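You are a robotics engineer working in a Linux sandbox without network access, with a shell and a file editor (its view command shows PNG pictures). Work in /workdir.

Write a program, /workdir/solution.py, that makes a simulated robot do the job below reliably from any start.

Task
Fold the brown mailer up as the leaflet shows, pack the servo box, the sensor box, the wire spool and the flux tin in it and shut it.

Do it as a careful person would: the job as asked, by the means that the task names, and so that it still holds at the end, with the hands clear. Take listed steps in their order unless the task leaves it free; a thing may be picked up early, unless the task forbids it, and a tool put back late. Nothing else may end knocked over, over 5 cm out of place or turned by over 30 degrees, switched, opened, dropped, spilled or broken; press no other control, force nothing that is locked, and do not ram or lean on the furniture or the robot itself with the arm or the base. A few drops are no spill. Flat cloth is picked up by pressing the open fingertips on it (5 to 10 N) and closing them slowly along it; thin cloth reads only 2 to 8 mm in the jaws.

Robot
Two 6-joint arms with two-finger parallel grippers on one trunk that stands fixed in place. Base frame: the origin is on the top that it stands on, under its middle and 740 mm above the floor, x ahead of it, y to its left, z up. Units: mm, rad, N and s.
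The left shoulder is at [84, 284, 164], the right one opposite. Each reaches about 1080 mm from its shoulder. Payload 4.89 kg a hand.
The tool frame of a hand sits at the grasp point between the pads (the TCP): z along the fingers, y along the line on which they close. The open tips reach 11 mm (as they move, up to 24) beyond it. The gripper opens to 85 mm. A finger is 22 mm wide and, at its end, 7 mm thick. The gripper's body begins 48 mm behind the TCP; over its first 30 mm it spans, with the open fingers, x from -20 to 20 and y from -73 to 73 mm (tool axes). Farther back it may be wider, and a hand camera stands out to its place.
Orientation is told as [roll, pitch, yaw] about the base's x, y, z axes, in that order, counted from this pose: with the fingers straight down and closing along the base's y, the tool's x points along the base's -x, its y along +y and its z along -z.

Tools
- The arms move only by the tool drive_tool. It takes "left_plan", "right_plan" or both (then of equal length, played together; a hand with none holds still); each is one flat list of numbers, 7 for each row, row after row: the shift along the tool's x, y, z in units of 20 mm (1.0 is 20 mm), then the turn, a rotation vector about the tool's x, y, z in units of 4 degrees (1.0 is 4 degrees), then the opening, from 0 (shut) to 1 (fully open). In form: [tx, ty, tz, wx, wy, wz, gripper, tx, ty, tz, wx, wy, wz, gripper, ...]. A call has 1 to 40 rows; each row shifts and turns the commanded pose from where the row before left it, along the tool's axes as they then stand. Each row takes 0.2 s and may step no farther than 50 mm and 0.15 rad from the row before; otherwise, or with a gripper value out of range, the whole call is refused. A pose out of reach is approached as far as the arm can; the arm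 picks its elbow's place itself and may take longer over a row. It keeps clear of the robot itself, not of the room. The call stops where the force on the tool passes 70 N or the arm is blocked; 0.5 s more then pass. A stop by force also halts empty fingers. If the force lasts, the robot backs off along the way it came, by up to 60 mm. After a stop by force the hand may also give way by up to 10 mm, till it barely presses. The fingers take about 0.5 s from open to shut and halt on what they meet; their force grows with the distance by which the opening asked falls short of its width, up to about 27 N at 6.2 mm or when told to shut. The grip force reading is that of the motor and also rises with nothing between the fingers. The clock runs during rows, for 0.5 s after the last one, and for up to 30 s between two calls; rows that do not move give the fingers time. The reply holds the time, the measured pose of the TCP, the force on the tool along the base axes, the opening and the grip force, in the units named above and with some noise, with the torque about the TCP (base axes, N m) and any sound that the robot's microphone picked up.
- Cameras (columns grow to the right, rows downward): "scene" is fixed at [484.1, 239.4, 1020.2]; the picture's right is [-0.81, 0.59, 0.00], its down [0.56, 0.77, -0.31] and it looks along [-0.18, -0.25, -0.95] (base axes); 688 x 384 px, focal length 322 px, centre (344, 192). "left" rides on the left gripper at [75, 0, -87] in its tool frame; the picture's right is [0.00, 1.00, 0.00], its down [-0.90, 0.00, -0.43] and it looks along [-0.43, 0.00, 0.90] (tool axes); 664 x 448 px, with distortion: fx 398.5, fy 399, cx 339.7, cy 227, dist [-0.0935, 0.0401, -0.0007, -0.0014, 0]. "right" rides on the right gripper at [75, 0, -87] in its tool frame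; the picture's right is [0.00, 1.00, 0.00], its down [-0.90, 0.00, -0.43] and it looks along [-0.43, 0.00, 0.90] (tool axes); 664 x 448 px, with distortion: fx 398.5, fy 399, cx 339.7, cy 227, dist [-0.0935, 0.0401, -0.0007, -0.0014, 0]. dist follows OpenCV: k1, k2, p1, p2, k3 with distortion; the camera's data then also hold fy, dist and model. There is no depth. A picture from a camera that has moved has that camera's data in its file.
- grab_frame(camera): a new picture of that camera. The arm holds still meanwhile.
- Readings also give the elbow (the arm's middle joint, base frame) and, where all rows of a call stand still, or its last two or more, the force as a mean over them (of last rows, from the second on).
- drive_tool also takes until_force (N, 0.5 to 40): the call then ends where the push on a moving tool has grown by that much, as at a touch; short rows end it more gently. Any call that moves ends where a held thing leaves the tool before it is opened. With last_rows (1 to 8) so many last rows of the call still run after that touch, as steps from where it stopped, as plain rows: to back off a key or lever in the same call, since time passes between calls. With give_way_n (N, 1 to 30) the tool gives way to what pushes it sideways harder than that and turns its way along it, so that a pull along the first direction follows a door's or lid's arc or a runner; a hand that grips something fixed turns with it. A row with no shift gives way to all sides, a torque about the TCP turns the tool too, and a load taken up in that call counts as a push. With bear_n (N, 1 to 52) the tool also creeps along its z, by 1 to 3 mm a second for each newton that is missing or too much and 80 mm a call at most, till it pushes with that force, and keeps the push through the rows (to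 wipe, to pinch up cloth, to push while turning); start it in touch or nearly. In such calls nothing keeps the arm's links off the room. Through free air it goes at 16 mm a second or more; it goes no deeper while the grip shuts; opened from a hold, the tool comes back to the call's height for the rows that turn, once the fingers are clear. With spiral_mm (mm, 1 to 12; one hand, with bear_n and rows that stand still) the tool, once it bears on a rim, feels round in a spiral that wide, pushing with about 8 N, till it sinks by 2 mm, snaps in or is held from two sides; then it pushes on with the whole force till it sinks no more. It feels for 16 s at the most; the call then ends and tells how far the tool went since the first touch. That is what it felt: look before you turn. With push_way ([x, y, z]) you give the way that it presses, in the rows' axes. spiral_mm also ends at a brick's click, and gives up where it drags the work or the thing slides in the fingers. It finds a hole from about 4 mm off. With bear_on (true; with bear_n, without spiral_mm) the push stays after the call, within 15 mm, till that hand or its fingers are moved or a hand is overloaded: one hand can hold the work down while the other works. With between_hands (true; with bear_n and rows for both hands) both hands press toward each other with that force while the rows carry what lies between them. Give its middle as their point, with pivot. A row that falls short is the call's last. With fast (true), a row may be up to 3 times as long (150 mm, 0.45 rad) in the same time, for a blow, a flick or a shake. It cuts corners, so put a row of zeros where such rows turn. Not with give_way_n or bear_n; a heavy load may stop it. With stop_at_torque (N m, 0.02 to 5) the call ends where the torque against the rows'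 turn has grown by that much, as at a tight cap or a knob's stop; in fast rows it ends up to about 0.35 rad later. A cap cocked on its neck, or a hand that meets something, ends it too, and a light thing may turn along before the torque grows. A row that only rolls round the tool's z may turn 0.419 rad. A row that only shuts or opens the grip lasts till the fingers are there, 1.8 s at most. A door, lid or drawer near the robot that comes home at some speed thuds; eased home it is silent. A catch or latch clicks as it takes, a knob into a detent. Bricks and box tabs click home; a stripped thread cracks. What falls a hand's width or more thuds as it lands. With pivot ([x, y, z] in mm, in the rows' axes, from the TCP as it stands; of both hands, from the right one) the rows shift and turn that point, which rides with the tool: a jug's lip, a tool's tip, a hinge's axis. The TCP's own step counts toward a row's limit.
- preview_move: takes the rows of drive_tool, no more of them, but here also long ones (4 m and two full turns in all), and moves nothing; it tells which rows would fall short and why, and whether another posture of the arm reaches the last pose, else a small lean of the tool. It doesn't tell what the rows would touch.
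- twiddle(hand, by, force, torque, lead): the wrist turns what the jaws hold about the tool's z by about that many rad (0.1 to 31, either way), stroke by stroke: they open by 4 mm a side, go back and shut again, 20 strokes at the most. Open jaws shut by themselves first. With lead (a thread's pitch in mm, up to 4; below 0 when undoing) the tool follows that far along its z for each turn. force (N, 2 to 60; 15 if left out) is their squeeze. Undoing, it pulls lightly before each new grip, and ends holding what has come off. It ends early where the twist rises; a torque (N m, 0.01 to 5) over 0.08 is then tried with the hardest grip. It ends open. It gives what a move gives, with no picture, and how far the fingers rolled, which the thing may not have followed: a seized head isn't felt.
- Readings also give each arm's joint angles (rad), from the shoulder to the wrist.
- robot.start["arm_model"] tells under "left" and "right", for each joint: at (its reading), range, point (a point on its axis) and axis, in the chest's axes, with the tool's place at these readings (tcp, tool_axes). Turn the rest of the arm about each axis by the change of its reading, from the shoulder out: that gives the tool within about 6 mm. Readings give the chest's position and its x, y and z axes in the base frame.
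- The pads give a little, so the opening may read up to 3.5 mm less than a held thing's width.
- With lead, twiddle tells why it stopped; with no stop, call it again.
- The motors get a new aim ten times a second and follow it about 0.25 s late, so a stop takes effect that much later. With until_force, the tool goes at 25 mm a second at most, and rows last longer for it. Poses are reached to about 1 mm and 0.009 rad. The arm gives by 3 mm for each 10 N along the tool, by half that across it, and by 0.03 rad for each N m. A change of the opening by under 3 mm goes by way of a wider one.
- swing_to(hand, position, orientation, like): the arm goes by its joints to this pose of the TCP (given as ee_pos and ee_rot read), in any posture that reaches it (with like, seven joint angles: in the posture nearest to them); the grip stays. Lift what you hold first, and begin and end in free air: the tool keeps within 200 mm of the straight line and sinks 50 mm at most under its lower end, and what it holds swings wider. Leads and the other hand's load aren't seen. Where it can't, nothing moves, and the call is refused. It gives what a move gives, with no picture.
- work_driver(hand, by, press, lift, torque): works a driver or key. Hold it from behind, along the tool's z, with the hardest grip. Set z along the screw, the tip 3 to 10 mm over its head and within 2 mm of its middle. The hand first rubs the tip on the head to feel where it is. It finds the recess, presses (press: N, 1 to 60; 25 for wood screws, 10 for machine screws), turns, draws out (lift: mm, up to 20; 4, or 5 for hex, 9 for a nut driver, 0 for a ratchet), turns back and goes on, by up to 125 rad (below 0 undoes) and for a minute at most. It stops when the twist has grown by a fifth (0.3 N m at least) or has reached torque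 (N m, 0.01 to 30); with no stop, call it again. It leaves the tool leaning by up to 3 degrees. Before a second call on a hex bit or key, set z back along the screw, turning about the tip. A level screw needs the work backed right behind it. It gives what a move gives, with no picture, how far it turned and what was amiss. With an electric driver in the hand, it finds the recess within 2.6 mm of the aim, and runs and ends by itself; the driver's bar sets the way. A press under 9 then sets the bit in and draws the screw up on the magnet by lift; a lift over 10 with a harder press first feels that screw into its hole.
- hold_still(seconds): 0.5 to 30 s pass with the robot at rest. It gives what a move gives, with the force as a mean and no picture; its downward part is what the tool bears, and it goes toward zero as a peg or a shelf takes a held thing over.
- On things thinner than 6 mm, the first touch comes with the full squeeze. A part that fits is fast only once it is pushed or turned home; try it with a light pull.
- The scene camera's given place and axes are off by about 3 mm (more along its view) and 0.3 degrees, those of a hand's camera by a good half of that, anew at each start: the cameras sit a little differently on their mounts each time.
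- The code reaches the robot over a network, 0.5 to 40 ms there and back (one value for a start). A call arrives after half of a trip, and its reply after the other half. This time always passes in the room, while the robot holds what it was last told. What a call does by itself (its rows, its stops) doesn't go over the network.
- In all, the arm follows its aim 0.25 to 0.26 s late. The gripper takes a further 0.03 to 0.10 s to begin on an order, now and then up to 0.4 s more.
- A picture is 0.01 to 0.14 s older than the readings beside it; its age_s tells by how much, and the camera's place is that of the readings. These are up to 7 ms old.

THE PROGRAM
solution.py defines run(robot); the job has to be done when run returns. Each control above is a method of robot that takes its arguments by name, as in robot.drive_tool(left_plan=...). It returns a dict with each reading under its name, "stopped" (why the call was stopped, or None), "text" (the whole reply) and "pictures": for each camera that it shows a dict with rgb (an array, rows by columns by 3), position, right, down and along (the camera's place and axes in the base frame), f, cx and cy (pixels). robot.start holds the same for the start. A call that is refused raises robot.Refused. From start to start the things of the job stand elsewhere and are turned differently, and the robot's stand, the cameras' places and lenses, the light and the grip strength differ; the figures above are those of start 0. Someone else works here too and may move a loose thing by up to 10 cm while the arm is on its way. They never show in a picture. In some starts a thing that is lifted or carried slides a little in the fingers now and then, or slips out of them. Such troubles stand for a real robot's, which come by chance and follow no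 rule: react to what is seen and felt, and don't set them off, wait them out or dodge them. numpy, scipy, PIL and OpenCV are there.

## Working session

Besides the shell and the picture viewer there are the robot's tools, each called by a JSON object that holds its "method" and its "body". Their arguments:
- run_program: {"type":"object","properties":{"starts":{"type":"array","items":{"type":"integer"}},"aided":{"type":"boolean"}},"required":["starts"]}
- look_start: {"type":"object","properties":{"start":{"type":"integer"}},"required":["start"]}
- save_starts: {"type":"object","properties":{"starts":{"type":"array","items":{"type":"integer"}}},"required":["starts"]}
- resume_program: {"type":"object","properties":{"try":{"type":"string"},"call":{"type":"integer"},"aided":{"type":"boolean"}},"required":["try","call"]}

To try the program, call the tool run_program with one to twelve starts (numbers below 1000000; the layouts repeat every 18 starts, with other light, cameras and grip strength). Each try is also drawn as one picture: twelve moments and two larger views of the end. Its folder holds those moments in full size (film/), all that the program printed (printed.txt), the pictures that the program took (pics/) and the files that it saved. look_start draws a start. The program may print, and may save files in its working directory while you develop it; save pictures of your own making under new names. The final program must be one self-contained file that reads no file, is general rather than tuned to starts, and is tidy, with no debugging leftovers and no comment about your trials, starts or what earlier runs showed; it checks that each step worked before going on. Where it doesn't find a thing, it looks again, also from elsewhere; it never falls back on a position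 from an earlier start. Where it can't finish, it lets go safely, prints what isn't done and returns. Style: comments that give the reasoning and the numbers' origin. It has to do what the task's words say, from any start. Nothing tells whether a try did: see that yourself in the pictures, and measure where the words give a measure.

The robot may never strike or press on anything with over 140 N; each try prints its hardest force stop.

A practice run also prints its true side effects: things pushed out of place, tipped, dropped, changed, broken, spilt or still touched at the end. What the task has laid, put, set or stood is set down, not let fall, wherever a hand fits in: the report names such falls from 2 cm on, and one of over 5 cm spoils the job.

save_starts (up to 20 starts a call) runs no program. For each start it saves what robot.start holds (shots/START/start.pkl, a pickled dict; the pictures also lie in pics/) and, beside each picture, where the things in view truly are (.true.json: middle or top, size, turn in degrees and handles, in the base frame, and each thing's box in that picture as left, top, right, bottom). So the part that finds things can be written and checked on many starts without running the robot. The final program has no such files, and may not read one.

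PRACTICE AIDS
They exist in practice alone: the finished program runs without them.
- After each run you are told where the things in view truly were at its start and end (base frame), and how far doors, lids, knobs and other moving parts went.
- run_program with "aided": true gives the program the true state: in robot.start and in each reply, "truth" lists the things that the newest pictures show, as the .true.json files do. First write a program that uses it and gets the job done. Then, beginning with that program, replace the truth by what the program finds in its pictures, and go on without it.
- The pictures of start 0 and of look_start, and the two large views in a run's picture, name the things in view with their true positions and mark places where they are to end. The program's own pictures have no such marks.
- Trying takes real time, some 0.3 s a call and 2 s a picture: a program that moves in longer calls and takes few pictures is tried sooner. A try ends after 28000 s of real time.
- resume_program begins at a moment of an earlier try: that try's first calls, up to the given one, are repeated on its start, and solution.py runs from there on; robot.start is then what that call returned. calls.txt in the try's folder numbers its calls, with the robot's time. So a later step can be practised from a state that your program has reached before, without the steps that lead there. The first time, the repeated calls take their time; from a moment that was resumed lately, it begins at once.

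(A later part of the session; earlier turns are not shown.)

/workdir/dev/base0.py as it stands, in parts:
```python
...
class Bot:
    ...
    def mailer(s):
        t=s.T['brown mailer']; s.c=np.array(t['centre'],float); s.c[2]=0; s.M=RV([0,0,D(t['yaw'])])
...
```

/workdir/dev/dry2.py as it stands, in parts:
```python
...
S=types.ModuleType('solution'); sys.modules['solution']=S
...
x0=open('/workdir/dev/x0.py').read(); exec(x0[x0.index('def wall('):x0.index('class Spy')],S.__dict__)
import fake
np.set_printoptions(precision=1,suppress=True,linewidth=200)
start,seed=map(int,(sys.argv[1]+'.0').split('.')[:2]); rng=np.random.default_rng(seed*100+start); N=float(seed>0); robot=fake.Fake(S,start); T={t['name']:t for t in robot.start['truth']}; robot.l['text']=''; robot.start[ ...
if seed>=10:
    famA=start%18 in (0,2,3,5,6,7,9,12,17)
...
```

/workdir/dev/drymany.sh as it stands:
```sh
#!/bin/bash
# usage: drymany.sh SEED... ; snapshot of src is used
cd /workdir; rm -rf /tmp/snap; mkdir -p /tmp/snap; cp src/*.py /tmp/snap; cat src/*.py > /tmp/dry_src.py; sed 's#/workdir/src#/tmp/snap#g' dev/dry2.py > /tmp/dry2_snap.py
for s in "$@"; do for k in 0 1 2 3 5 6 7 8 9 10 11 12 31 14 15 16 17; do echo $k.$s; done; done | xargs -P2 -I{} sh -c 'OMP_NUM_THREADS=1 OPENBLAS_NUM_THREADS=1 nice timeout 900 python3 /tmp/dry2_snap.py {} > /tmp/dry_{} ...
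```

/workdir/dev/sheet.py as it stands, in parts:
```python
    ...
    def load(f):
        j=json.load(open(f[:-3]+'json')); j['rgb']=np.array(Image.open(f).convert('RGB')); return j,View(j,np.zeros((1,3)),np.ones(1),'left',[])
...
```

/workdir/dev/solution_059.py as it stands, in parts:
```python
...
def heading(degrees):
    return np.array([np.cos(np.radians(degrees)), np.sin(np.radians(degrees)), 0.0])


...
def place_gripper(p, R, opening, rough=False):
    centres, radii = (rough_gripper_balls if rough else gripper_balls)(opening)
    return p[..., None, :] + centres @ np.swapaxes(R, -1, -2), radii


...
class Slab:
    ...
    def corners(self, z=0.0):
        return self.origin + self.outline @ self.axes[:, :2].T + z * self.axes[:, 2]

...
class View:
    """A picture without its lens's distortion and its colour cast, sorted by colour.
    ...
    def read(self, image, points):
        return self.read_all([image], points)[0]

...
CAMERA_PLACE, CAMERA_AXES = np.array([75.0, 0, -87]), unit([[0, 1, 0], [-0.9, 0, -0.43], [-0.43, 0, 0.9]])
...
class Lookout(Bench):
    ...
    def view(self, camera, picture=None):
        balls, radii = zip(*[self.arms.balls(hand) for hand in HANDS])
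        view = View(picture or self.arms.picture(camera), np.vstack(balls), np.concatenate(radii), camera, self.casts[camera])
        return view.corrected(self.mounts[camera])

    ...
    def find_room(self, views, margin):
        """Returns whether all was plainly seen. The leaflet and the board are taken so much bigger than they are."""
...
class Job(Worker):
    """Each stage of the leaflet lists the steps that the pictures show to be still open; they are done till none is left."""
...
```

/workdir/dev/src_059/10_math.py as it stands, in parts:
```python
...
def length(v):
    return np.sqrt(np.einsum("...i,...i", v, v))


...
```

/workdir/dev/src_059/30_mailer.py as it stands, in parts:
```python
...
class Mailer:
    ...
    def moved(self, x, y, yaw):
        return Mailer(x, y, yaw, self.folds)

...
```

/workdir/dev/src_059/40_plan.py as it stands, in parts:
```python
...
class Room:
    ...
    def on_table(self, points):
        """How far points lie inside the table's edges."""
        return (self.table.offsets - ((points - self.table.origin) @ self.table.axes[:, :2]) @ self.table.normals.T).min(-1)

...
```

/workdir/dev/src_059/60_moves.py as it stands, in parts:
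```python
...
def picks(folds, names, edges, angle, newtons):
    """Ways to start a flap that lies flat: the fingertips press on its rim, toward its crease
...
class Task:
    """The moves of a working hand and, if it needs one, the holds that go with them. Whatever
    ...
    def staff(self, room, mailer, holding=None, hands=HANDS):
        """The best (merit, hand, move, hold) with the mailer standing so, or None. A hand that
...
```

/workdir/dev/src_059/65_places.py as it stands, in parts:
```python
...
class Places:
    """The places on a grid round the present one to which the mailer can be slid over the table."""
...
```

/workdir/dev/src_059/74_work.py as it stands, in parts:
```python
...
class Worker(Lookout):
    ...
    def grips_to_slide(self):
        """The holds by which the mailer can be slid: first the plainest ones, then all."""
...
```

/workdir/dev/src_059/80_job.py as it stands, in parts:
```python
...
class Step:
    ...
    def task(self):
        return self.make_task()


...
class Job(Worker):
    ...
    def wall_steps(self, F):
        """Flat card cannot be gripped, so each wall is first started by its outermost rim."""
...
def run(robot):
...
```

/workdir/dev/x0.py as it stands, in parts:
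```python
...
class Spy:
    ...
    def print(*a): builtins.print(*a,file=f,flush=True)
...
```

```bash
cd /workdir && grep -o "limit at [0-9]* N" runs/*/log.txt runs/*/printed.txt 2>/dev/null | awk -F'[/: ]' '{print $2,$(NF-1)}' | sort | uniq -c | awk '{printf "%s:%s(x%s) ",$2,$3,$1}'; echo
```

```text
013_start2:70(x1) 016_start2:70(x1) 027_start2:70(x1) 043_start0:70(x1) 043_start5:73(x1) 048_start47:70(x3) 048_start47:82(x1) 053_start54:70(x1) 053_start88:70(x1) 055_start86:70(x1) 055_start87:70(x1) 056_start106:70(x1) 058_start104:70(x1) 058_start97:70(x1) 059_start109:70(x1) 059_start119:70(x1) 
```

{"method": "run_program", "body": {"starts": [58,76,94,112,130,148]}}

```text
start 58: the simulator could not run this start; take another

start 76: the simulator could not run this start; take another

start 94: the simulator could not run this start; take another

start 112: the program ran to its end; ended at 164 s after 61 calls; force stops 0; side effects: none; picture: runs/060_start112/film.png
truly, at the start (base frame, mm): brown mailer middle [75.0, -239.0, 2.0], turned -32.0 degrees; servo box middle [396.0, -359.0, 17.0], turned -112.0 degrees; brown mailer inside top [77.0, -235.0, 3.0], turned -32.0 degrees; sensor box middle [459.0, -491.0, 17.0], turned -122.0 degrees; wire spool middle [356.0, -440.0, 17.0], turned -116.0 degrees; flux tin middle [499.0, -410.0, 17.0], turned -96.0 degrees; mailer leaflet middle [300.0, 115.0, 133.0], turned -38.0 degrees; brown mailer right lid wing middle [252.0, -147.0, 2.0], turned to 0.0 degrees (shut 90.0, open 0.0); brown mailer tuck flap middle [206.0, -26.0, 2.0], turned to -0.0 degrees (shut 90.0, open 0.0); brown mailer lid middle [164.0, -94.0, 2.0], turned to -0.0 degrees (shut 90.0, open 0.0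); brown mailer right back ear middle [217.0, -227.0, 2.0], turned to 0.0 degrees (shut 90.0, open 0.0); brown mailer back wall middle [120.0, -166.0, 2.0], turned to -0.0 degrees (shut 90.0, open 0.0); brown mailer left lid wing middle [76.0, -39.0, 2.0], turned to 0.0 degrees (shut 90.0, open 0.0)
truly, at the end (base frame, mm): brown mailer middle [75.0, -239.0, 2.0], turned -32.0 degrees; servo box middle [396.0, -359.0, 17.0], turned -112.0 degrees; brown mailer inside top [77.0, -235.0, 3.0], turned -32.0 degrees; sensor box middle [459.0, -491.0, 17.0], turned -122.0 degrees; wire spool middle [356.0, -440.0, 17.0], turned -116.0 degrees; flux tin middle [499.0, -410.0, 17.0], turned -96.0 degrees; mailer leaflet middle [300.0, 115.0, 133.0], turned -38.0 degrees; brown mailer right lid wing middle [252.0, -147.0, 2.0], turned to 0.0 degrees (shut 90.0, open 0.0); brown mailer tuck flap middle [206.0, -26.0, 2.0], turned to -0.0 degrees (shut 90.0, open 0.0); brown mailer back wall middle [120.0, -166.0, 2.0], turned to -0.0 degrees (shut 90.0, open 0.0); brown mailer lid middle [164.0, -94.0, 2.0], turned to -0.0 degrees (shut 90.0, open 0.0); brown mailer right back ear middle [217.0, -227.0, 2.0], turned to 0.0 degrees (shut 90.0, open 0.0); brown mailer right outer wall middle [179.0, -303.0, 2.0], turned to -0.0 degrees (shut 90.0, open 0.0); brown mailer left lid wing middle [76.0, -39.0, 2.0], turned to 0.0 degrees (shut 90.0, open 0.0); brown mailer left back ear middle [21.0, -107.0, 2.0], turned to 0.0 degrees (shut 90.0, open 0.0); brown mailer right wall top middle [207.0, -320.0, 2.0], turned to 0.0 degrees (shut 90.0, open 0.0)
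truly, parts that move: brown mailer right lid wing turns from 90 (shut) to 0 (open) degrees: 0 at the start, 0 to 0 on the way, 0 at the end; brown mailer tuck flap turns from 90 (shut) to 0 (open) degrees: -0 at the start, -0 to -0 on the way, -0 at the end; brown mailer lid turns from 90 (shut) to 0 (open) degrees: -0 at the start, -0 to -0 on the way, -0 at the end; brown mailer right back ear turns from 90 (shut) to 0 (open) degrees: 0 at the start, 0 to 0 on the way, 0 at the end; brown mailer back wall turns from 90 (shut) to 0 (open) degrees: -0 at the start, -0 to -0 on the way, -0 at the end; brown mailer left lid wing turns from 90 (shut) to 0 (open) degrees: 0 at the start, 0 to 0 on the way, 0 at the end; brown mailer left outer wall turns from 90 (shut) to 0 (open) degrees: -0 at the start, -0 to -0 on the way, -0 at the end; brown mailer left wall top turns from 90 (shut) to 0 (open) degrees: 0 at the start, 0 to 0 on the way, 0 at the end
(the hands find no way to start the front wall)
(the hands find no way to start the front wall)
(the hands find no way to start the front wall)
(the hands find no way to start the front wall)
(the hands find no way to start the front wall)
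(the hands find no way to start the front wall)
(the hands find no way to start the front wall)
(the hands find no way to start the front wall)
(the hands find no way to start the front wall)
(the hands find no way to start the front wall)
Not finished: the hands find no way to start the front wall.
Not packed: servo box, sensor box, wire spool, flux tin
The mailer is not known to be shut.

start 130: the program ran to its end; ended at 161 s after 62 calls; force stops 0; side effects: none; picture: runs/060_start130/film.png
truly, at the start (base frame, mm): brown mailer middle [75.0, -239.0, 2.0], turned -32.0 degrees; servo box middle [396.0, -359.0, 17.0], turned -112.0 degrees; brown mailer inside top [77.0, -235.0, 3.0], turned -32.0 degrees; sensor box middle [459.0, -491.0, 17.0], turned -122.0 degrees; wire spool middle [356.0, -440.0, 17.0], turned -116.0 degrees; flux tin middle [499.0, -410.0, 17.0], turned -96.0 degrees; mailer leaflet middle [300.0, 115.0, 133.0], turned -38.0 degrees; brown mailer right lid wing middle [252.0, -147.0, 2.0], turned to 0.0 degrees (shut 90.0, open 0.0); brown mailer tuck flap middle [206.0, -26.0, 2.0], turned to -0.0 degrees (shut 90.0, open 0.0); brown mailer right back ear middle [217.0, -227.0, 2.0], turned to 0.0 degrees (shut 90.0, open 0.0); brown mailer lid middle [164.0, -94.0, 2.0], turned to -0.0 degrees (shut 90.0, open 0.0); packing board middle [430.0, -426.0, 4.0], turned -116.0 degrees; brown mailer right inner wall middle [234.0, -336.0, 2.0], turned to 0.0 degrees (shut 90.0, open 0.0); brown mailer right wall top middle [207.0, -320.0, 2.0], turned to 0.0 degrees (shut 90.0, open 0.0); brown mailer back wall middle [120.0, -166.0, 2.0], turned to -0.0 degrees (shut 90.0, open 0.0)
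truly, at the end (base frame, mm): brown mailer middle [75.0, -239.0, 2.0], turned -32.0 degrees; servo box middle [396.0, -359.0, 17.0], turned -112.0 degrees; brown mailer inside top [77.0, -235.0, 3.0], turned -32.0 degrees; sensor box middle [459.0, -491.0, 17.0], turned -122.0 degrees; wire spool middle [356.0, -440.0, 17.0], turned -116.0 degrees; flux tin middle [499.0, -410.0, 17.0], turned -96.0 degrees; mailer leaflet middle [300.0, 115.0, 133.0], turned -38.0 degrees; brown mailer back wall middle [120.0, -166.0, 2.0], turned to -0.0 degrees (shut 90.0, open 0.0); brown mailer lid middle [164.0, -94.0, 2.0], turned to -0.0 degrees (shut 90.0, open 0.0); brown mailer right lid wing middle [252.0, -147.0, 2.0], turned to 0.0 degrees (shut 90.0, open 0.0); brown mailer right back ear middle [217.0, -227.0, 2.0], turned to 0.0 degrees (shut 90.0, open 0.0); brown mailer tuck flap middle [206.0, -26.0, 2.0], turned to -0.0 degrees (shut 90.0, open 0.0); brown mailer right outer wall middle [179.0, -303.0, 2.0], turned to -0.0 degrees (shut 90.0, open 0.0); brown mailer left lid wing middle [76.0, -39.0, 2.0], turned to 0.0 degrees (shut 90.0, open 0.0); brown mailer left back ear middle [21.0, -107.0, 2.0], turned to 0.0 degrees (shut 90.0, open 0.0); brown mailer right wall top middle [207.0, -320.0, 2.0], turned to 0.0 degrees (shut 90.0, open 0.0)
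truly, parts that move: brown mailer right lid wing turns from 90 (shut) to 0 (open) degrees: 0 at the start, 0 to 0 on the way, 0 at the end; brown mailer tuck flap turns from 90 (shut) to 0 (open) degrees: -0 at the start, -0 to -0 on the way, -0 at the end; brown mailer right back ear turns from 90 (shut) to 0 (open) degrees: 0 at the start, 0 to 0 on the way, 0 at the end; brown mailer lid turns from 90 (shut) to 0 (open) degrees: -0 at the start, -0 to -0 on the way, -0 at the end; brown mailer right inner wall turns from 90 (shut) to 0 (open) degrees: 0 at the start, 0 to 0 on the way, 0 at the end; brown mailer right wall top turns from 90 (shut) to 0 (open) degrees: 0 at the start, 0 to 0 on the way, 0 at the end; brown mailer back wall turns from 90 (shut) to 0 (open) degrees: -0 at the start, -0 to -0 on the way, -0 at the end; brown mailer left outer wall turns from 90 (shut) to 0 (open) degrees: -0 at the start, -0 to -0 on the way, -0 at the end
(the hands find no way to start the front wall)
(the hands find no way to start the front wall)
(the hands find no way to start the front wall)
(the hands find no way to start the front wall)
(the hands find no way to start the front wall)
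(the hands find no way to start the front wall)
(the hands find no way to start the front wall)
(the hands find no way to start the front wall)
(the hands find no way to start the front wall)
(the hands find no way to start the front wall)
Not finished: the hands find no way to start the front wall.
Not packed: servo box, sensor box, wire spool, flux tin
The mailer is not known to be shut.

start 148: the program ran to its end; ended at 160 s after 61 calls; force stops 0; side effects: none; picture: runs/060_start148/film.png
truly, at the start (base frame, mm): brown mailer middle [75.0, -239.0, 2.0], turned -32.0 degrees; servo box middle [396.0, -359.0, 17.0], turned -112.0 degrees; brown mailer inside top [77.0, -235.0, 3.0], turned -32.0 degrees; sensor box middle [459.0, -491.0, 17.0], turned -122.0 degrees; wire spool middle [356.0, -440.0, 17.0], turned -116.0 degrees; flux tin middle [499.0, -410.0, 17.0], turned -96.0 degrees; mailer leaflet middle [300.0, 115.0, 133.0], turned -38.0 degrees; brown mailer right lid wing middle [252.0, -147.0, 2.0], turned to 0.0 degrees (shut 90.0, open 0.0); packing board middle [430.0, -426.0, 4.0], turned -116.0 degrees; brown mailer tuck flap middle [206.0, -26.0, 2.0], turned to -0.0 degrees (shut 90.0, open 0.0)
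truly, at the end (base frame, mm): brown mailer middle [75.0, -239.0, 2.0], turned -32.0 degrees; servo box middle [396.0, -359.0, 17.0], turned -112.0 degrees; brown mailer inside top [77.0, -235.0, 3.0], turned -32.0 degrees; sensor box middle [459.0, -491.0, 17.0], turned -122.0 degrees; wire spool middle [356.0, -440.0, 17.0], turned -116.0 degrees; flux tin middle [499.0, -410.0, 17.0], turned -96.0 degrees; brown mailer back wall middle [120.0, -166.0, 2.0], turned to -0.0 degrees (shut 90.0, open 0.0); brown mailer lid middle [164.0, -94.0, 2.0], turned to -0.0 degrees (shut 90.0, open 0.0); brown mailer right lid wing middle [252.0, -147.0, 2.0], turned to 0.0 degrees (shut 90.0, open 0.0); brown mailer right back ear middle [217.0, -227.0, 2.0], turned to 0.0 degrees (shut 90.0, open 0.0); mailer leaflet middle [300.0, 115.0, 133.0], turned -38.0 degrees; brown mailer tuck flap middle [206.0, -26.0, 2.0], turned to -0.0 degrees (shut 90.0, open 0.0); brown mailer left lid wing middle [76.0, -39.0, 2.0], turned to 0.0 degrees (shut 90.0, open 0.0); brown mailer right outer wall middle [179.0, -303.0, 2.0], turned to -0.0 degrees (shut 90.0, open 0.0); brown mailer left back ear middle [21.0, -107.0, 2.0], turned to 0.0 degrees (shut 90.0, open 0.0); brown mailer right wall top middle [207.0, -320.0, 2.0], turned to 0.0 degrees (shut 90.0, open 0.0)
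truly, parts that move: brown mailer right lid wing turns from 90 (shut) to 0 (open) degrees: 0 at the start, 0 to 0 on the way, 0 at the end; brown mailer tuck flap turns from 90 (shut) to 0 (open) degrees: -0 at the start, -0 to -0 on the way, -0 at the end; brown mailer back wall turns from 90 (shut) to 0 (open) degrees: -0 at the start, -0 to -0 on the way, -0 at the end; brown mailer lid turns from 90 (shut) to 0 (open) degrees: -0 at the start, -0 to -0 on the way, -0 at the end; brown mailer left outer wall turns from 90 (shut) to 0 (open) degrees: -0 at the start, -0 to -0 on the way, -0 at the end; brown mailer left wall top turns from 90 (shut) to 0 (open) degrees: 0 at the start, 0 to 0 on the way, 0 at the end; brown mailer left front ear turns from 90 (shut) to 0 (open) degrees: -0 at the start, -0 to -0 on the way, -0 at the end; brown mailer left inner wall turns from 90 (shut) to 0 (open) degrees: 0 at the start, 0 to 0 on the way, 0 at the end
(the hands find no way to start the front wall)
(the hands find no way to start the front wall)
(the hands find no way to start the front wall)
(the hands find no way to start the front wall)
(the hands find no way to start the front wall)
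(the hands find no way to start the front wall)
(the hands find no way to start the front wall)
(the hands find no way to start the front wall)
(the hands find no way to start the front wall)
(the hands find no way to start the front wall)
Not finished: the hands find no way to start the front wall.
Not packed: servo box, sensor box, wire spool, flux tin
The mailer is not known to be shut.
```

View /workdir/runs/060_start130/film.png

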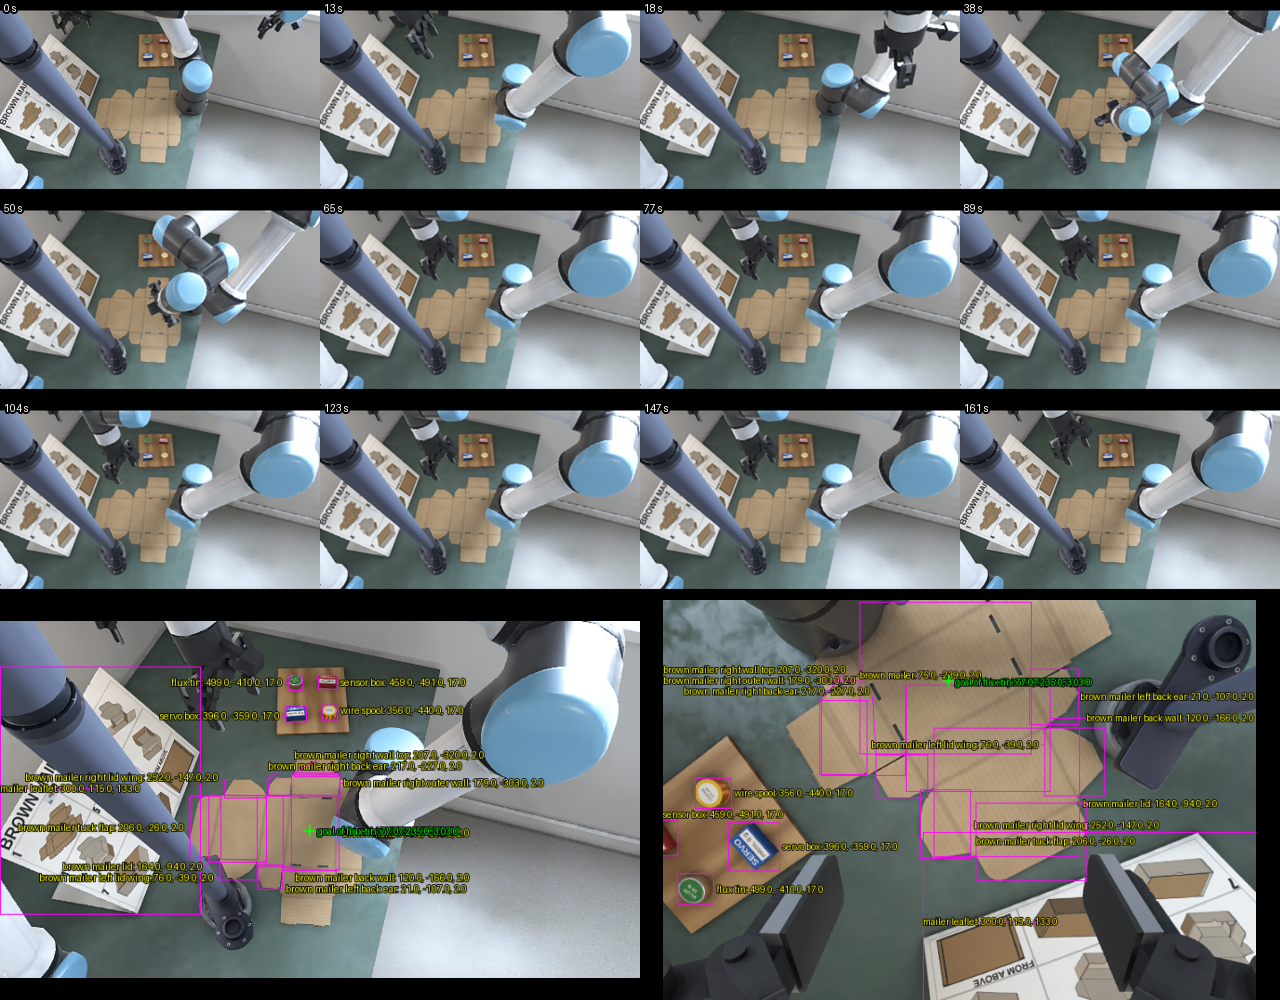

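{"method": "save_starts", "body": {"starts": [112,130]}}

```text
shots/112: start.pkl, pics/000_scene.true.json, pics/000_right.true.json, pics/000_left.true.json
shots/130: start.pkl, pics/000_scene.true.json, pics/000_right.true.json, pics/000_left.true.json
```

```bash
cd /workdir; cat dev/dry2.py
```

```text
# kinematic dry run of the whole job: perception is stubbed with the expected outcome
import sys,time,os,pickle,json; sys.path[:0]=['/workdir','/workdir/dev']
import numpy as np, types
S=types.ModuleType('solution'); sys.modules['solution']=S
exec(compile(''.join(open('/workdir/src/'+f).read() for f in sorted(os.listdir('/workdir/src'))),'/tmp/dry_src.py','exec'),S.__dict__)
x0=open('/workdir/dev/x0.py').read(); exec(x0[x0.index('def wall('):x0.index('class Spy')],S.__dict__)
import fake
np.set_printoptions(precision=1,suppress=True,linewidth=200)
start,seed=map(int,(sys.argv[1]+'.0').split('.')[:2]); rng=np.random.default_rng(seed*100+start); N=float(seed>0); robot=fake.Fake(S,start); T={t['name']:t for t in robot.start['truth']}; robot.l['text']=''; robot.start['text']=''
if seed>=10:
    famA=start%18 in (0,2,3,5,6,7,9,12,17)
    PL=[(338,334),(298,369),(414,378),(421,371),(276,387),(268,392),(402,392),(403,391),(418,374)] if famA else [robot.start['left_ee_pos'][:2]]
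    PR=[(475,25),(556,-65),(388,34),(468,77),(561,-22),(474,-7)] if famA else [(205,-785),(196,-825),(163,-803),(390,-403),(333,-452),(343,-502)] if start%18 not in (11,16) else [(391,-403),(415,-428),(338,-449),(391,-457)]
    for h,P in (('left',PL),('right',PR)):
        p=np.r_[P[rng.integers(len(P))],rng.uniform(235,340)]
        if h=='left' and not famA: continue
        for l in (robot.start,robot.l): l[h+'_ee_pos']=p; l[h+'_joint angles']=np.insert(S.inverse_kinematics(h,p,S.TOOL_DOWN)[0],2,0)
def hs(seconds): robot.l=dict(robot.l,time=robot.l['time']+seconds); return robot.l
robot.hold_still=hs; robot.preview_move=lambda **k:dict(text="")
L,W,J=S.Lookout,S.Worker,S.Job; t0=time.process_time(); pics=[0]
class V:
    def without(s,p): return s
def view(b,camera,picture=None):
    v=V(); v.camera=camera; pics[0]+=1
    if camera!='scene':
        p,R=b.arms.aim[camera]; v.eye=p+R@S.CAMERA_PLACE; v.axes=S.CAMERA_AXES@R.T; B=[b.arms.balls(h) for h in S.HANDS]; v.B=np.vstack([B[0][0],B[1][0],S.MAST_BALLS[:,:3]]),np.r_[B[0][1],B[1][1],S.MAST_BALLS[:,3]]
    return v
L.view=view
def refined(views,state,expected,spread,reaches=0):
    I=np.diag(spread**-2.); r=S.Rims(state)
    for v in views:
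        rays=S.unit(r.points-v.eye); I=I+r.promise(v.camera,v.eye,v.axes,(abs(rays@v.axes[:2].T)<(rays@v.axes[2])[:,None]*S.CAMERA_FIELD).all(1)&~S.hidden(v.eye,rays,*v.B))
    return S.Fit(state,I,S.sigmas(I),1.)
S.refined=refined
def judge(b,views,guesses,limits,spread):
    g=guesses[0].copy(); g[:3]+=N*rng.normal(size=3)*[1.2,1.2,.6]
    for n in list(limits)[:1]: g[S.SLOT[n]]+=N*rng.normal()*(1 if len(limits)==2 and 'lid' in limits and 'back' in limits else 2)
    if N and 'back' not in limits and 65<g[S.SLOT['back']]<82: g[S.SLOT['back']]=rng.uniform(70.5,80)
    if N and not b.holding and len(views)==1 and limits and rng.random()<.05:
        for _ in range(20):
            h=g.copy(); h[:3]+=np.r_[S.heading(rng.uniform(0,360))[:2]*rng.uniform(30,100),rng.uniform(-10,10)]; m=S.mailer_of(h)
            if b.room.card_slack(m.origin+S.rim_points(m.folds)@m.axes.T)>-5 and b.room.on_table(m.origin)>80 and min(S.slab_gap(list(m.slabs().values()),*b.arms.balls(k)) for k in S.HANDS)>10: print('   MOVED',h[:3]-g[:3]); g=h; break
    f=refined(views,g,0,spread)
    if VERB: print('     view',len(views),views[-1].camera,f.sigma[:3],[round(f.sigma[S.SLOT[n]],1) for n in limits])
    return f
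L.judge=judge; L.of_mailer=lambda b,v:v; S.fitted=lambda views,G,l,sp:refined(views,G[0]+np.r_[N*rng.normal(size=3)*[.8,.8,.4],np.zeros(len(G[0])-3)],0,sp); S.borne_out=lambda *a:True; VERB=len(sys.argv)>2
def find_room(b,views,margin):
    k=start%18; r=S.true_room(k)
    for sl in r.things+[r.table]: sl.__init__(sl.origin+N*rng.normal(size=3)*[4,4,0],sl.axes,sl.outline,sl.half)
    pass; b.leaflet=r.things[0]; bd=S.LAY[k][2]; b.board=S.Slab([*bd[:2],4],S.turn(S.EZ,bd[2]),S.centred(S.BOARD),4)
    tb=S.Slab(r.table.at(425,600),r.table.axes,S.centred(S.TABLE),0.); b.room=S.Room(tb,S.walls_by(tb,np.array(S.LAY[k][1]),np.array(bd)),[r.things[0].grown(margin),r.things[1].grown(margin/4)]); b.mailer=S.Mailer(*S.LAY[k][0]); return True
L.find_room=find_room
def note(b,view,things=None,enough=0):
    for i,t in enumerate(b.things):
        if t.place is None:
            t.place=np.r_[T[t.name]['centre'][:2],T[t.name]['yaw']] if t.name in T else np.r_[b.board.at(*[(50,60),(-50,60),(50,-60),(-50,-60)][i])[:2],0]
    return things or b.things
L.note_things=note; S.Thing.slide_in=lambda *a:0
W.press=lambda *a,**k:None
S.Arms.force=lambda s,h:np.zeros(3)
want=[3.]; wd=S.Arms.width
S.Arms.width=lambda s,h:wd(s,h) or want[0]
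bo=W.bring_out
def bring_out(b,t,ag): was=t.place; bo(b,t,ag); want[0]=3.; print("   brought out",was,t.place,b.grasp)
W.bring_out=bring_out
pk=J.pack
def pack(b,t):
    if N and rng.random()<.3:
        was=t.place.copy(),t.foot
        for _ in range(30):
            t.place=was[0]+np.r_[S.heading(rng.uniform(0,360))[:2]*rng.uniform(30,100),rng.uniform(-30,30)]; ar=t.place*[1,1,0]+S.ring(36,0,8); ft={b.support(p) for p in ar}
            if ft in({0.},{S.BOARD_TOP}) and S.slab_gap([o.slab() for o in b.things if o is not t]+list(b.mailer.slabs().values())+[b.leaflet],ar+10*S.EZ,0)>5 and np.hypot(t.place[0]-60,abs(t.place[1])-420)>120: t.foot=ft.pop(); print('   MOVED',t.name,t.place,t.foot); break
        else: t.place,t.foot=was
    pk(b,t); want[0]=3.; print('   t=%.0f cpu=%.0f'%(b.arms.reply['time'],time.process_time()-t0))
J.pack=pack
pu=W.pick_up
def pick_up(b,t,g,h):
    want[0]=g[0][2]
    try: pu(b,t,g,h)
    except S.Trouble: want[0]=3.; raise
so=W.stow
def stow(b,*a):
    try: so(b,*a)
    finally: want[0]=3.
W.stow=stow
W.pick_up=pick_up
def pick(b,h,m): b.arms.drive(h,m.poses(b.mailer)[1:],step=10)
W.pick=pick
la=J.latch
def latch(b,h,m,s): la(b,h,m,s); b.clicked[s]=True
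J.latch=latch
sl=W.slide
def slide(b,h,g,c):
    u=c.copy(); u[:,2]=np.unwrap(u[:,2],period=360); P=S.placed(np.linspace(u[:-1],u[1:],9).reshape(-1,3),S.rim_points(b.mailer.folds,8))[0]
    print('   slide',h,'clamp' if g.clamps else 'drag',c[0],c[-1],len(c),'GAP %.0f/%.0f'%(b.room.card_slack(P).min()+12,S.slab_gap([b.leaflet],P,0).min())); sl(b,h,g,c)
W.slide=slide
pr=W.prepare
def tl(b,h,m): b.arms.drive(h,m.poses(b.mailer)[1:2]); return True
W.try_lid=tl; L.might_be=lambda b,a:np.zeros(len(a),bool)
bt=S.Route.by_trees
def by_trees(r,tr):
    t=time.process_time(); p=bt(r,tr); print('      trees',r.hand,r.ends*57.3 if not p else '',r.end_slack,p and len(p),'%.1fs'%(time.process_time()-t)); return p
S.Route.by_trees=by_trees
def prepare(b,task):
    st=task.staff(b.room,b.mailer,b.holding); print('   t=%.0f cpu=%.0f'%(b.arms.reply['time'],time.process_time()-t0),st and '%.1f/%.1f %s'%(st[0],task.ideal,st[1]),end=' '); return pr(b,task)
W.prepare=prepare
S.run(robot); print('END t=%.0f cpu=%.0f pics=%d'%(robot.l['time'],time.process_time()-t0,pics[0]))
```

```bash
cd /workdir && sed -n '/^def wall(/,/^class Spy/p' dev/x0.py; cat dev/fake.py; cat dev/rm.py; python3 -c "
import pickle,json,glob
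for k in (112,130):
    s=pickle.load(open(f'shots/{k}/start.pkl','rb')); print(s['left_ee_pos'],s['right_ee_pos'])
"
```

```text
def wall(point,inward):
    n=heading(inward); return Slab(np.array([*point,0.])-n*500,np.column_stack([np.cross(EZ,n),EZ,n]),rectangle(-3000,3000,-100,2000),500)
def leaflet_true(c,yaw):
    M=turn(EZ,yaw); up=unit(M@[0,170,265.]); x=M[:,0]
    return Slab(np.array([c[0],c[1],0])+M@[0,-96,0],np.column_stack([x,up,np.cross(x,up)]),rectangle(-212,212,0,318),5)
LAY={0:((306,-88,73),(-180,-100,90),(258,287,13),420),1:((32,-217,-38),(367,54,-42),(368,-481,127),'B'),2:((323,-148,96),(-176,-100,89),(234,256,-99),420),3:((302,-85,120),(-180,-100,105),(275,279,32),420),
5:((302,-85,62),(-180,-20,90),(273,366,-10),420),6:((213,-89,70),(-228,-100,100),(238,346,-11),368),7:((212,-92,62),(-228,-100,85),(120,240,99),368),8:((13,-237,5),(367,27,-37),(414,-552,24),'B'),9:((252,-144,57),(-180,-100,90),(81,229,97),420),
10:((21,-196,-24),(341,66,-41),(450,-440,0),'B'),11:((126,80,-87),(528,144,-100),(254,-313,166),'C'),12:((200,-107,127),(-228,-100,90),(255,263,-100),368),13:((62,-210,-40),(402,15,-58),(400,-520,0),'B'),14:((56,-205,-65),(361,45,-56),(376,-535,73),'B'),
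15:((32,-207,-16),(352,60,-32),(406,-560,148),'B'),16:((149,-39,-96),(527,122,-86),(264,-382,-29),'C'),17:((253,-73,103),(-228,-100,105),(208,251,-87),368)}
def true_room(k):
    m,l,bd,fam=LAY[k]; corner,inw={'B':((365,-810),45),'C':((-70,-590),0)}.get(fam) or ((fam,530),180)
    c=np.array([*corner,0.]); table=Slab(c,turn(EZ,inw),rectangle(0,850,0,1200),0)
    return Room(table,[wall(corner,inw+90),wall((c+850*heading(inw))[:2],inw+180)],[leaflet_true(l,l[2]),Slab([bd[0],bd[1],13],turn(EZ,bd[2]),rectangle(-95,95,-120,120),14)])
class Spy:
# kinematic stand-in for the robot: rows are followed exactly, no forces
import pickle,json,numpy as np
class Fake:
    class Refused(Exception): pass
    def __init__(s,S,start):
        s.S=S; s.start=pickle.load(open(f'/workdir/shots/{start}/start.pkl','rb')); T=[]
        for c in ('scene','left','right'): T+=json.load(open(f'/workdir/shots/{start}/pics/000_{c}.true.json'))['things']
        s.start['truth']=T; s.l=dict(s.start); s.t=0
    def drive_tool(s,**k):
        S=s.S; l=dict(s.l)
        for h in ('left','right'):
            if h+'_plan' not in k: continue
            p=np.array(l[h+'_ee_pos'],float); R=S.Rotation.from_euler('xyz',l[h+'_ee_rot']).as_matrix()@S.TOOL_DOWN
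            rows=np.reshape(k[h+'_plan'],(-1,7)); assert len(rows)<=40
            for r in rows:
                assert np.linalg.norm(r[:3])*20<=50 and np.radians(np.linalg.norm(r[3:6])*4)<=.15
                p=p+R@r[:3]*20; R=R@S.Rotation.from_rotvec(np.radians(r[3:6]*4)).as_matrix()
            l[h+'_ee_pos']=p; l[h+'_ee_rot']=S.Rotation.from_matrix(R@S.TOOL_DOWN).as_euler('xyz'); l[h+'_gripper_width']=rows[-1,6]*85
            l[h+'_joint angles']=np.insert(S.inverse_kinematics(h,p,R)[0],2,0)
        l['time']+=len(rows)*.2+.5; s.l=l; return l
    def grab_frame(s,camera): return s.start
# rebuild the room and arm state of a run from its saved pictures
exec(open('/workdir/dev/rp.py').read())
class Dummy: pass
def q_from_balls(hand,balls):
    n=len(gripper_balls(85.)[1])+len(LINK_RADII); b=balls[:n] if hand=='left' else balls[n:]
    g=b[:-len(LINK_RADII)].astype(float); w=float(length(g[0]-g[1])-6); c=gripper_balls(round(w,1))[0]
    R=Rotation.align_vectors(g-g.mean(0),c-c.mean(0))[0].as_matrix(); p=g.mean(0)-R@c.mean(0)
    return p,R,inverse_kinematics(hand,p,R)[0],w
def reply_of(r):
    l={'time':0,'text':'','stopped':None}
    for h in HANDS:
        p,R,q,w=q_from_balls(h,r['balls'])
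        l.update({h+'_ee_pos':p,h+'_ee_rot':Rotation.from_matrix(R@TOOL_DOWN).as_euler('xyz'),h+'_gripper_width':w,h+'_joint angles':np.insert(q,2,0),h+'_force':np.zeros(3)})
    return l
def job_at(d,call):
    V=[r for k,r in recs(d) if k=='view']; j0=judges(d)[0]['views'][0]['call']
    rob=Dummy(); rob.start=reply_of([r for r in V if r['call']<=call][-1]); b=Job(rob)
    b.find_room([view(d,r,False) for r in V if r['call']<j0],0); b.mailer=mailer_of(judge_at(d,max(call,j0))['state'])
    return b
sys.path.insert(0,'/workdir/dev'); import fake,types
def make_drivable(b):
    f=fake.Fake.__new__(fake.Fake); f.S=types.SimpleNamespace(**globals()); f.l=b.arms.reply; b.arms.robot=f
def set_things(b,d,call):
    T={t['name']:t for k,r in recs(d) if k=='view' and r['call']<=call for t in r['truth']}
    for t in b.things: t.place=np.r_[T[t.name]['centre'][:2],T[t.name]['yaw']]
[386.6, -36.7, 319.3] [69.0, -767.6, 271.8]
[467.8, -79.7, 271.2] [69.3, -767.5, 270.6]
```

```bash
cd /workdir && cat > /tmp/a.py <<'E'
import pickle,json,glob
exec(open('/workdir/dev/solution_059.py').read())
from PIL import Image
np.set_printoptions(precision=1,suppress=True,linewidth=200)
for k in (112,130):
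    class R: start=pickle.load(open(f'/workdir/shots/{k}/start.pkl','rb'))
    b=Job(R); views=[b.view(c,p) for c,p in R.start['pictures'].items()]
    for f in sorted(glob.glob(f'/workdir/runs/060_start{k}/pics/*.png'))[3:9]:
        if 'scene' in f: continue
        j=json.load(open(f[:-3]+'json')); j['rgb']=np.array(Image.open(f).convert('RGB')); A=np.array([j[n] for n in ('right','down','along')]); Rt=A.T@np.linalg.inv(CAMERA_AXES.T); p=np.array(j['position'])-Rt@CAMERA_PLACE
        views.append(View(j,*place_gripper(p,Rt,85.),'left',[]))
    print(b.find_room(views,0)); ax=lambda s:np.degrees(np.arctan2(s.axes[1,0],s.axes[0,0]))
    print('table',b.room.table.origin,ax(b.room.table),b.room.table.corners()[:,:2].tolist(),'leaflet',(b.leaflet.origin+96*heading(ax(b.leaflet)+90)),ax(b.leaflet),'board',b.board.origin,ax(b.board),b.mailer.place)
E
python3 /tmp/a.py; grep -h "room True" runs/057_start100/log.txt runs/058_start104/log.txt runs/057_start98/log.txt| cut -c1-100
```

```text
True
table [220. -90.   0.] 45.00000000000001 [[343.74368670764585, -814.7844507162113], [944.7844507162113, -213.74368670764574], [96.25631329235414, 634.7844507162113], [-504.78445071621127, 33.743686707645736]] leaflet [301. 110.   0.] -37.99999999999999 board [ 425. -425.    4.] 64.0 [  75. -240.  -30.]
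True
table [240. -90.   0.] 43.99999999999999 [[351.07560713147154, -816.8336876482646], [962.5144374193252, -226.37407275811694], [128.92439286852846, 636.8336876482646], [-482.5144374193252, 46.37407275811694]] leaflet [302.1 113.4   0. ] -38.50000000000001 board [ 430. -425.    4.] 64.0 [  80. -240.  -30.]
[0 t0]     room True table [230. -90.] 45 leaflet [338.2  61. ] -42 [(array([341.,  66.]), -41.0)] b
[8 t17]     room True table [230. -90.] 45 leaflet [339.4  62.9] -43 [(array([341.,  66.]), -41.0)] 
[0 t0]     room True table [250. -90.] 44 leaflet [397.7  50.1] -61 [(array([361.,  45.]), -56.0)] b
[7 t13]     room True table [240. -90.] 44 leaflet [373.9  49.5] -61 [(array([361.,  45.]), -56.0)] 
[0 t0]     room True table [ 180. -130.] 44 leaflet [368.7  24.7] -40 [(array([367.,  27.]), -37.0)]
[8 t12]     room True table [220. -90.] 44 leaflet [361.7  19.5] -36 [(array([367.,  27.]), -37.0)] 
```

```bash
cd /workdir && python3 - <<'E'
s=open('dev/x0.py').read()
s=s.replace("5:((302,-85,62)","4:((75,-239,-32),(300,115,-38),(430,-426,-116),'B'),5:((302,-85,62)",1); open('dev/x0.py','w').write(s)
s=open('dev/dry2.py').read()
s=s.replace("S.run(robot); print('END","if not os.environ.get('NORUN'): S.run(robot); print('END"); open('dev/dry2.py','w').write(s)
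E
sed -i 's/for k in 0 1 2 3 5/for k in 0 1 2 3 112 5/' dev/drymany.sh
cat > dev/map4.py <<'E'
# where (by dragging only) the first steps are possible
import os; os.environ['NORUN']='1'
exec(open('/workdir/dev/dry2.py').read()); globals().update({k:v for k,v in S.__dict__.items() if k not in globals()})
b=S.Job(robot); b.find_room([],0); steps=list(b.wall_steps(b.mailer.folds)); m=b.mailer; room=b.room
print('turn limits',room.turn_limit)
G=b.grips_to_slide(); print([len(g) for g in G]); P=S.Places(room,m,G[-1]); print('free',len(P.places),'reachable',np.isfinite(P.costs).sum())
tasks=[('front pick alone',S.Task(S.picks(m.folds,['front'],[(x,-S.WALL_Y-S.WALL_HEIGHT) for x in (-55,-32,32,55)],50,15),S.ON_FLOOR)),('front push',steps[0].task.sequel),('tuck pick',steps[1].task)]
print('cols y from +196 to -196 ; rows x from +224 to -224;  reach |',' | '.join(n for n,_ in tasks))
for dx in range(224,-225,-28):
    rows=['']*(1+len(tasks))
    for dy in range(196,-197,-28):
        pl=m.place+[dx,dy,0]; i=np.flatnonzero(S.length(P.places-pl)<1)
        rows[0]+=('@' if dx==dy==0 else '#' if not len(i) else 'o' if np.isfinite(P.costs[i[0]]) else '.')+' '
        for k,(n,t) in enumerate(tasks):
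            st=t.staff(room,m.moved(*pl)) if room.on_table(pl*[1,1,0])>40 else None
            rows[k+1]+='%2d'%min(-st[0]/3,9) if st else ' .'
    print('%4d'%dx,' | '.join(rows))
E
python3 dev/map4.py 112; python3 dev/map4.py 1
```

```text
turn limits {'left': np.float64(0.0), 'right': np.float64(inf)}
[38, 190]
free 281 reachable 267
cols y from +196 to -196 ; rows x from +224 to -224;  reach | front pick alone | front push | tuck pick
 224 # # # # # # # # # # # # # # #  |  . . . . . . . . . . . . . . . |  . . . . . . . . . . . . . . . |  . . . . . . . . . . . . . . .
 196 # # # # # # # # # # # # # # #  |  . . . . . . . . . . . . . . . |  . . . . . . . . . . . . . . . |  . . . . . . . . . . . . . . .
 168 # # # # # # # # # # # # # # #  |  . . . . . . . . . . . . . . . |  . . . . . . . . . . . . . . . |  . . . . . . . . . . . . . . .
 140 # # # # # # # # # # # # # # #  |  . . . . . . . . . . . . . . . |  . . . . . . . . . . . . . . . |  . . . . . . . . . . . . . . .
 112 # # # # # # # # # # # # # # #  |  . . . . . . . . . . . . . . . |  . . . . . . . . . . . . . . . |  . . . . . . . . . . . . . . .
  84 # # # # # # # # # # # # # # #  |  . . . . . . . . . . . . . . . |  . . . . . . . . . . . . . . . |  . . . . . . . . . . . . . . .
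  56 # # # # # # # # # # # # # # #  |  . . . . . . . . . . . . . . . |  . . . . . . . . . . . . . . . |  . . . . . . . . . . . . . . .
  28 # # # # # # # o o o # # # # .  |  . . . . . . . . . . . . . . . |  . . . . . . . . . . . . . . . |  . . . . . . . . . . . . . . .
   0 # # # # # # o @ o o o o # . #  |  . . . . . . . . . . . . . . . |  . . . . . . . . . . . . . . . |  . . . . . . . . . . . . . . .
 -28 # # # # # # o o o o o o o # #  |  . . . . . . . . . . . . . . . |  . . . . . . . . . . . . . . . |  . . . . . . . . . . . . . . .
 -56 # # # # # o o o o o o o # # #  |  . . . . . . . . . . . . . . . |  . . . . . . . . . . . . . . . |  . . . . . . . . . . . . . . .
 -84 # # # # o o o o o o o # # # #  |  . . . . . . . . . . . . . . . |  . . . . . . . . . . . . . . . |  . . . . . . . . . . . . . . .
-112 # # # o o o o o o o # # # # #  |  . . . . . . . . . . . . . . . |  . . . . . . . . . . . . . . . |  . . . . . . . . . . . . . . .
-140 # # # o o o o o o # # # # # #  |  . . . . . . . . . . . . . . . |  . . . . . . . . . . . . . . . |  . . . . . . . . . . . . . . .
-168 # # o . o o o o # # # # # # #  |  . . . . . . . . . . . . . . . |  . . . . . . . . . . . . . . . |  . . . . . . . . . . . . . . .
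-196 # o o . o o o # # # # # # # #  |  . . . . . . . . . . . . . . . |  . . . . . . . . . . . . . . . |  . . . . . . . . . . . . . . .
-224 o o o o o o # # # # # # # # #  |  . . . . . . . . . . . . . . . |  . . . . . . . . . . . . . . . |  . . . . . . . . . . . . . . .
turn limits {'left': np.float64(inf), 'right': np.float64(inf)}
[38, 190]
free 325 reachable 318
cols y from +196 to -196 ; rows x from +224 to -224;  reach | front pick alone | front push | tuck pick
 224 # # # # # # # # # # # # # # #  |  . . . . . . . . . . . . . . . |  . . . . . . . . . . . . . . . |  . . . . . . . . . . . . . . .
 196 # # # # # # # # # # # # # # #  |  . . . . . . . . . . . . . . . |  . . . . . . . . . . . . . . . |  . . . . . . . . . . . . . . .
 168 # # # # # # # # # # # # # # #  |  . . . . . . . . . . . . . . . |  . . . . . . . . . . . . . . . |  . . . . . . . . . . . . . . .
 140 # # # # # # # # # # # # # # #  |  . . . . . . . . . . . . . . . |  . . . . . . . . . . . . . . . |  . . . . . . . . . . . . . . .
 112 # # # # # # # # # # # # # # #  |  . . . . . . . . . . . . . . . |  . . . . . . . . . . . . . . . |  . . . . . . . . . . . . . . .
  84 # # # # # # # # # # # # # # #  |  . . . . . . . . . . . . . . . |  . . . . . . . . . . . . . . . |  . . . . . . . . . . . . . . .
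  56 # # # # # # # # o o # # # # #  |  . . . . . . . . . . . . . . . |  . . . . . . . . . . . . . . . |  . . . . . . . . . . . . . . .
  28 # # # # # # # o o o o # # # #  |  . . . . . . 1 . . . . . . . . |  . . . . . . 1 . . . . . . . . |  . . . . . . . . . . . . . . .
   0 # # # # # # o @ o o o o # # #  |  . . . 1 . . 2 . . . . . . . . |  . . . 1 . . . . . . . . . . . |  . . . . . . . . . . . . . . .
 -28 # # # # # o o o o o o o # # #  |  . . 0 . . 0 . . . . . . . . . |  . . . . . 0 . . . . . . . . . |  . . . . . . . . . . . . . . .
 -56 # # # # o o o o o o o # # # #  |  . . . . 1 1 1 . . . . . . . . |  . . . . 2 1 . . . . . . . . . |  . . . . . 2 2 . . . . . . . .
 -84 # # # o o o o o o o # # # # #  |  . . . 0 0 1 . . . . . . . . . |  . . . . . 0 . . . . . . . . . |  . . . . . 2 . . . . . . . . .
-112 # # o o o o o o o # # # # # #  |  2 . 2 0 1 0 . . . . . . . . . |  . . . . . 1 . . . . . . . . . |  . . . . . . . . . . . . . . .
-140 o o o o o o o o # # # # # # #  |  1 . 1 0 1 0 . . . . . . . . . |  . . . . . 2 . . . . . . . . . |  . 4 3 . . . . . . . . . . . .
-168 o o o o o o o # # # # # # # #  |  2 . 1 0 0 1 1 . . . . . . . . |  . . . . . . . . . . . . . . . |  3 . 2 . . . . . . . . . . . .
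-196 o o o o o o # # # # # # # # #  |  1 1 1 1 0 1 1 1 . . . . . . . |  1 . . . . . . . . . . . . . . |  . . 3 . . . . . . . . . . . .
-224 o o o . o # # # # # # # # # #  |  0 0 1 1 1 1 1 . . . . . . . . |  0 0 1 1 1 . . . . . . . . . . |  . . 5 . . . . . . . . . . . .
```

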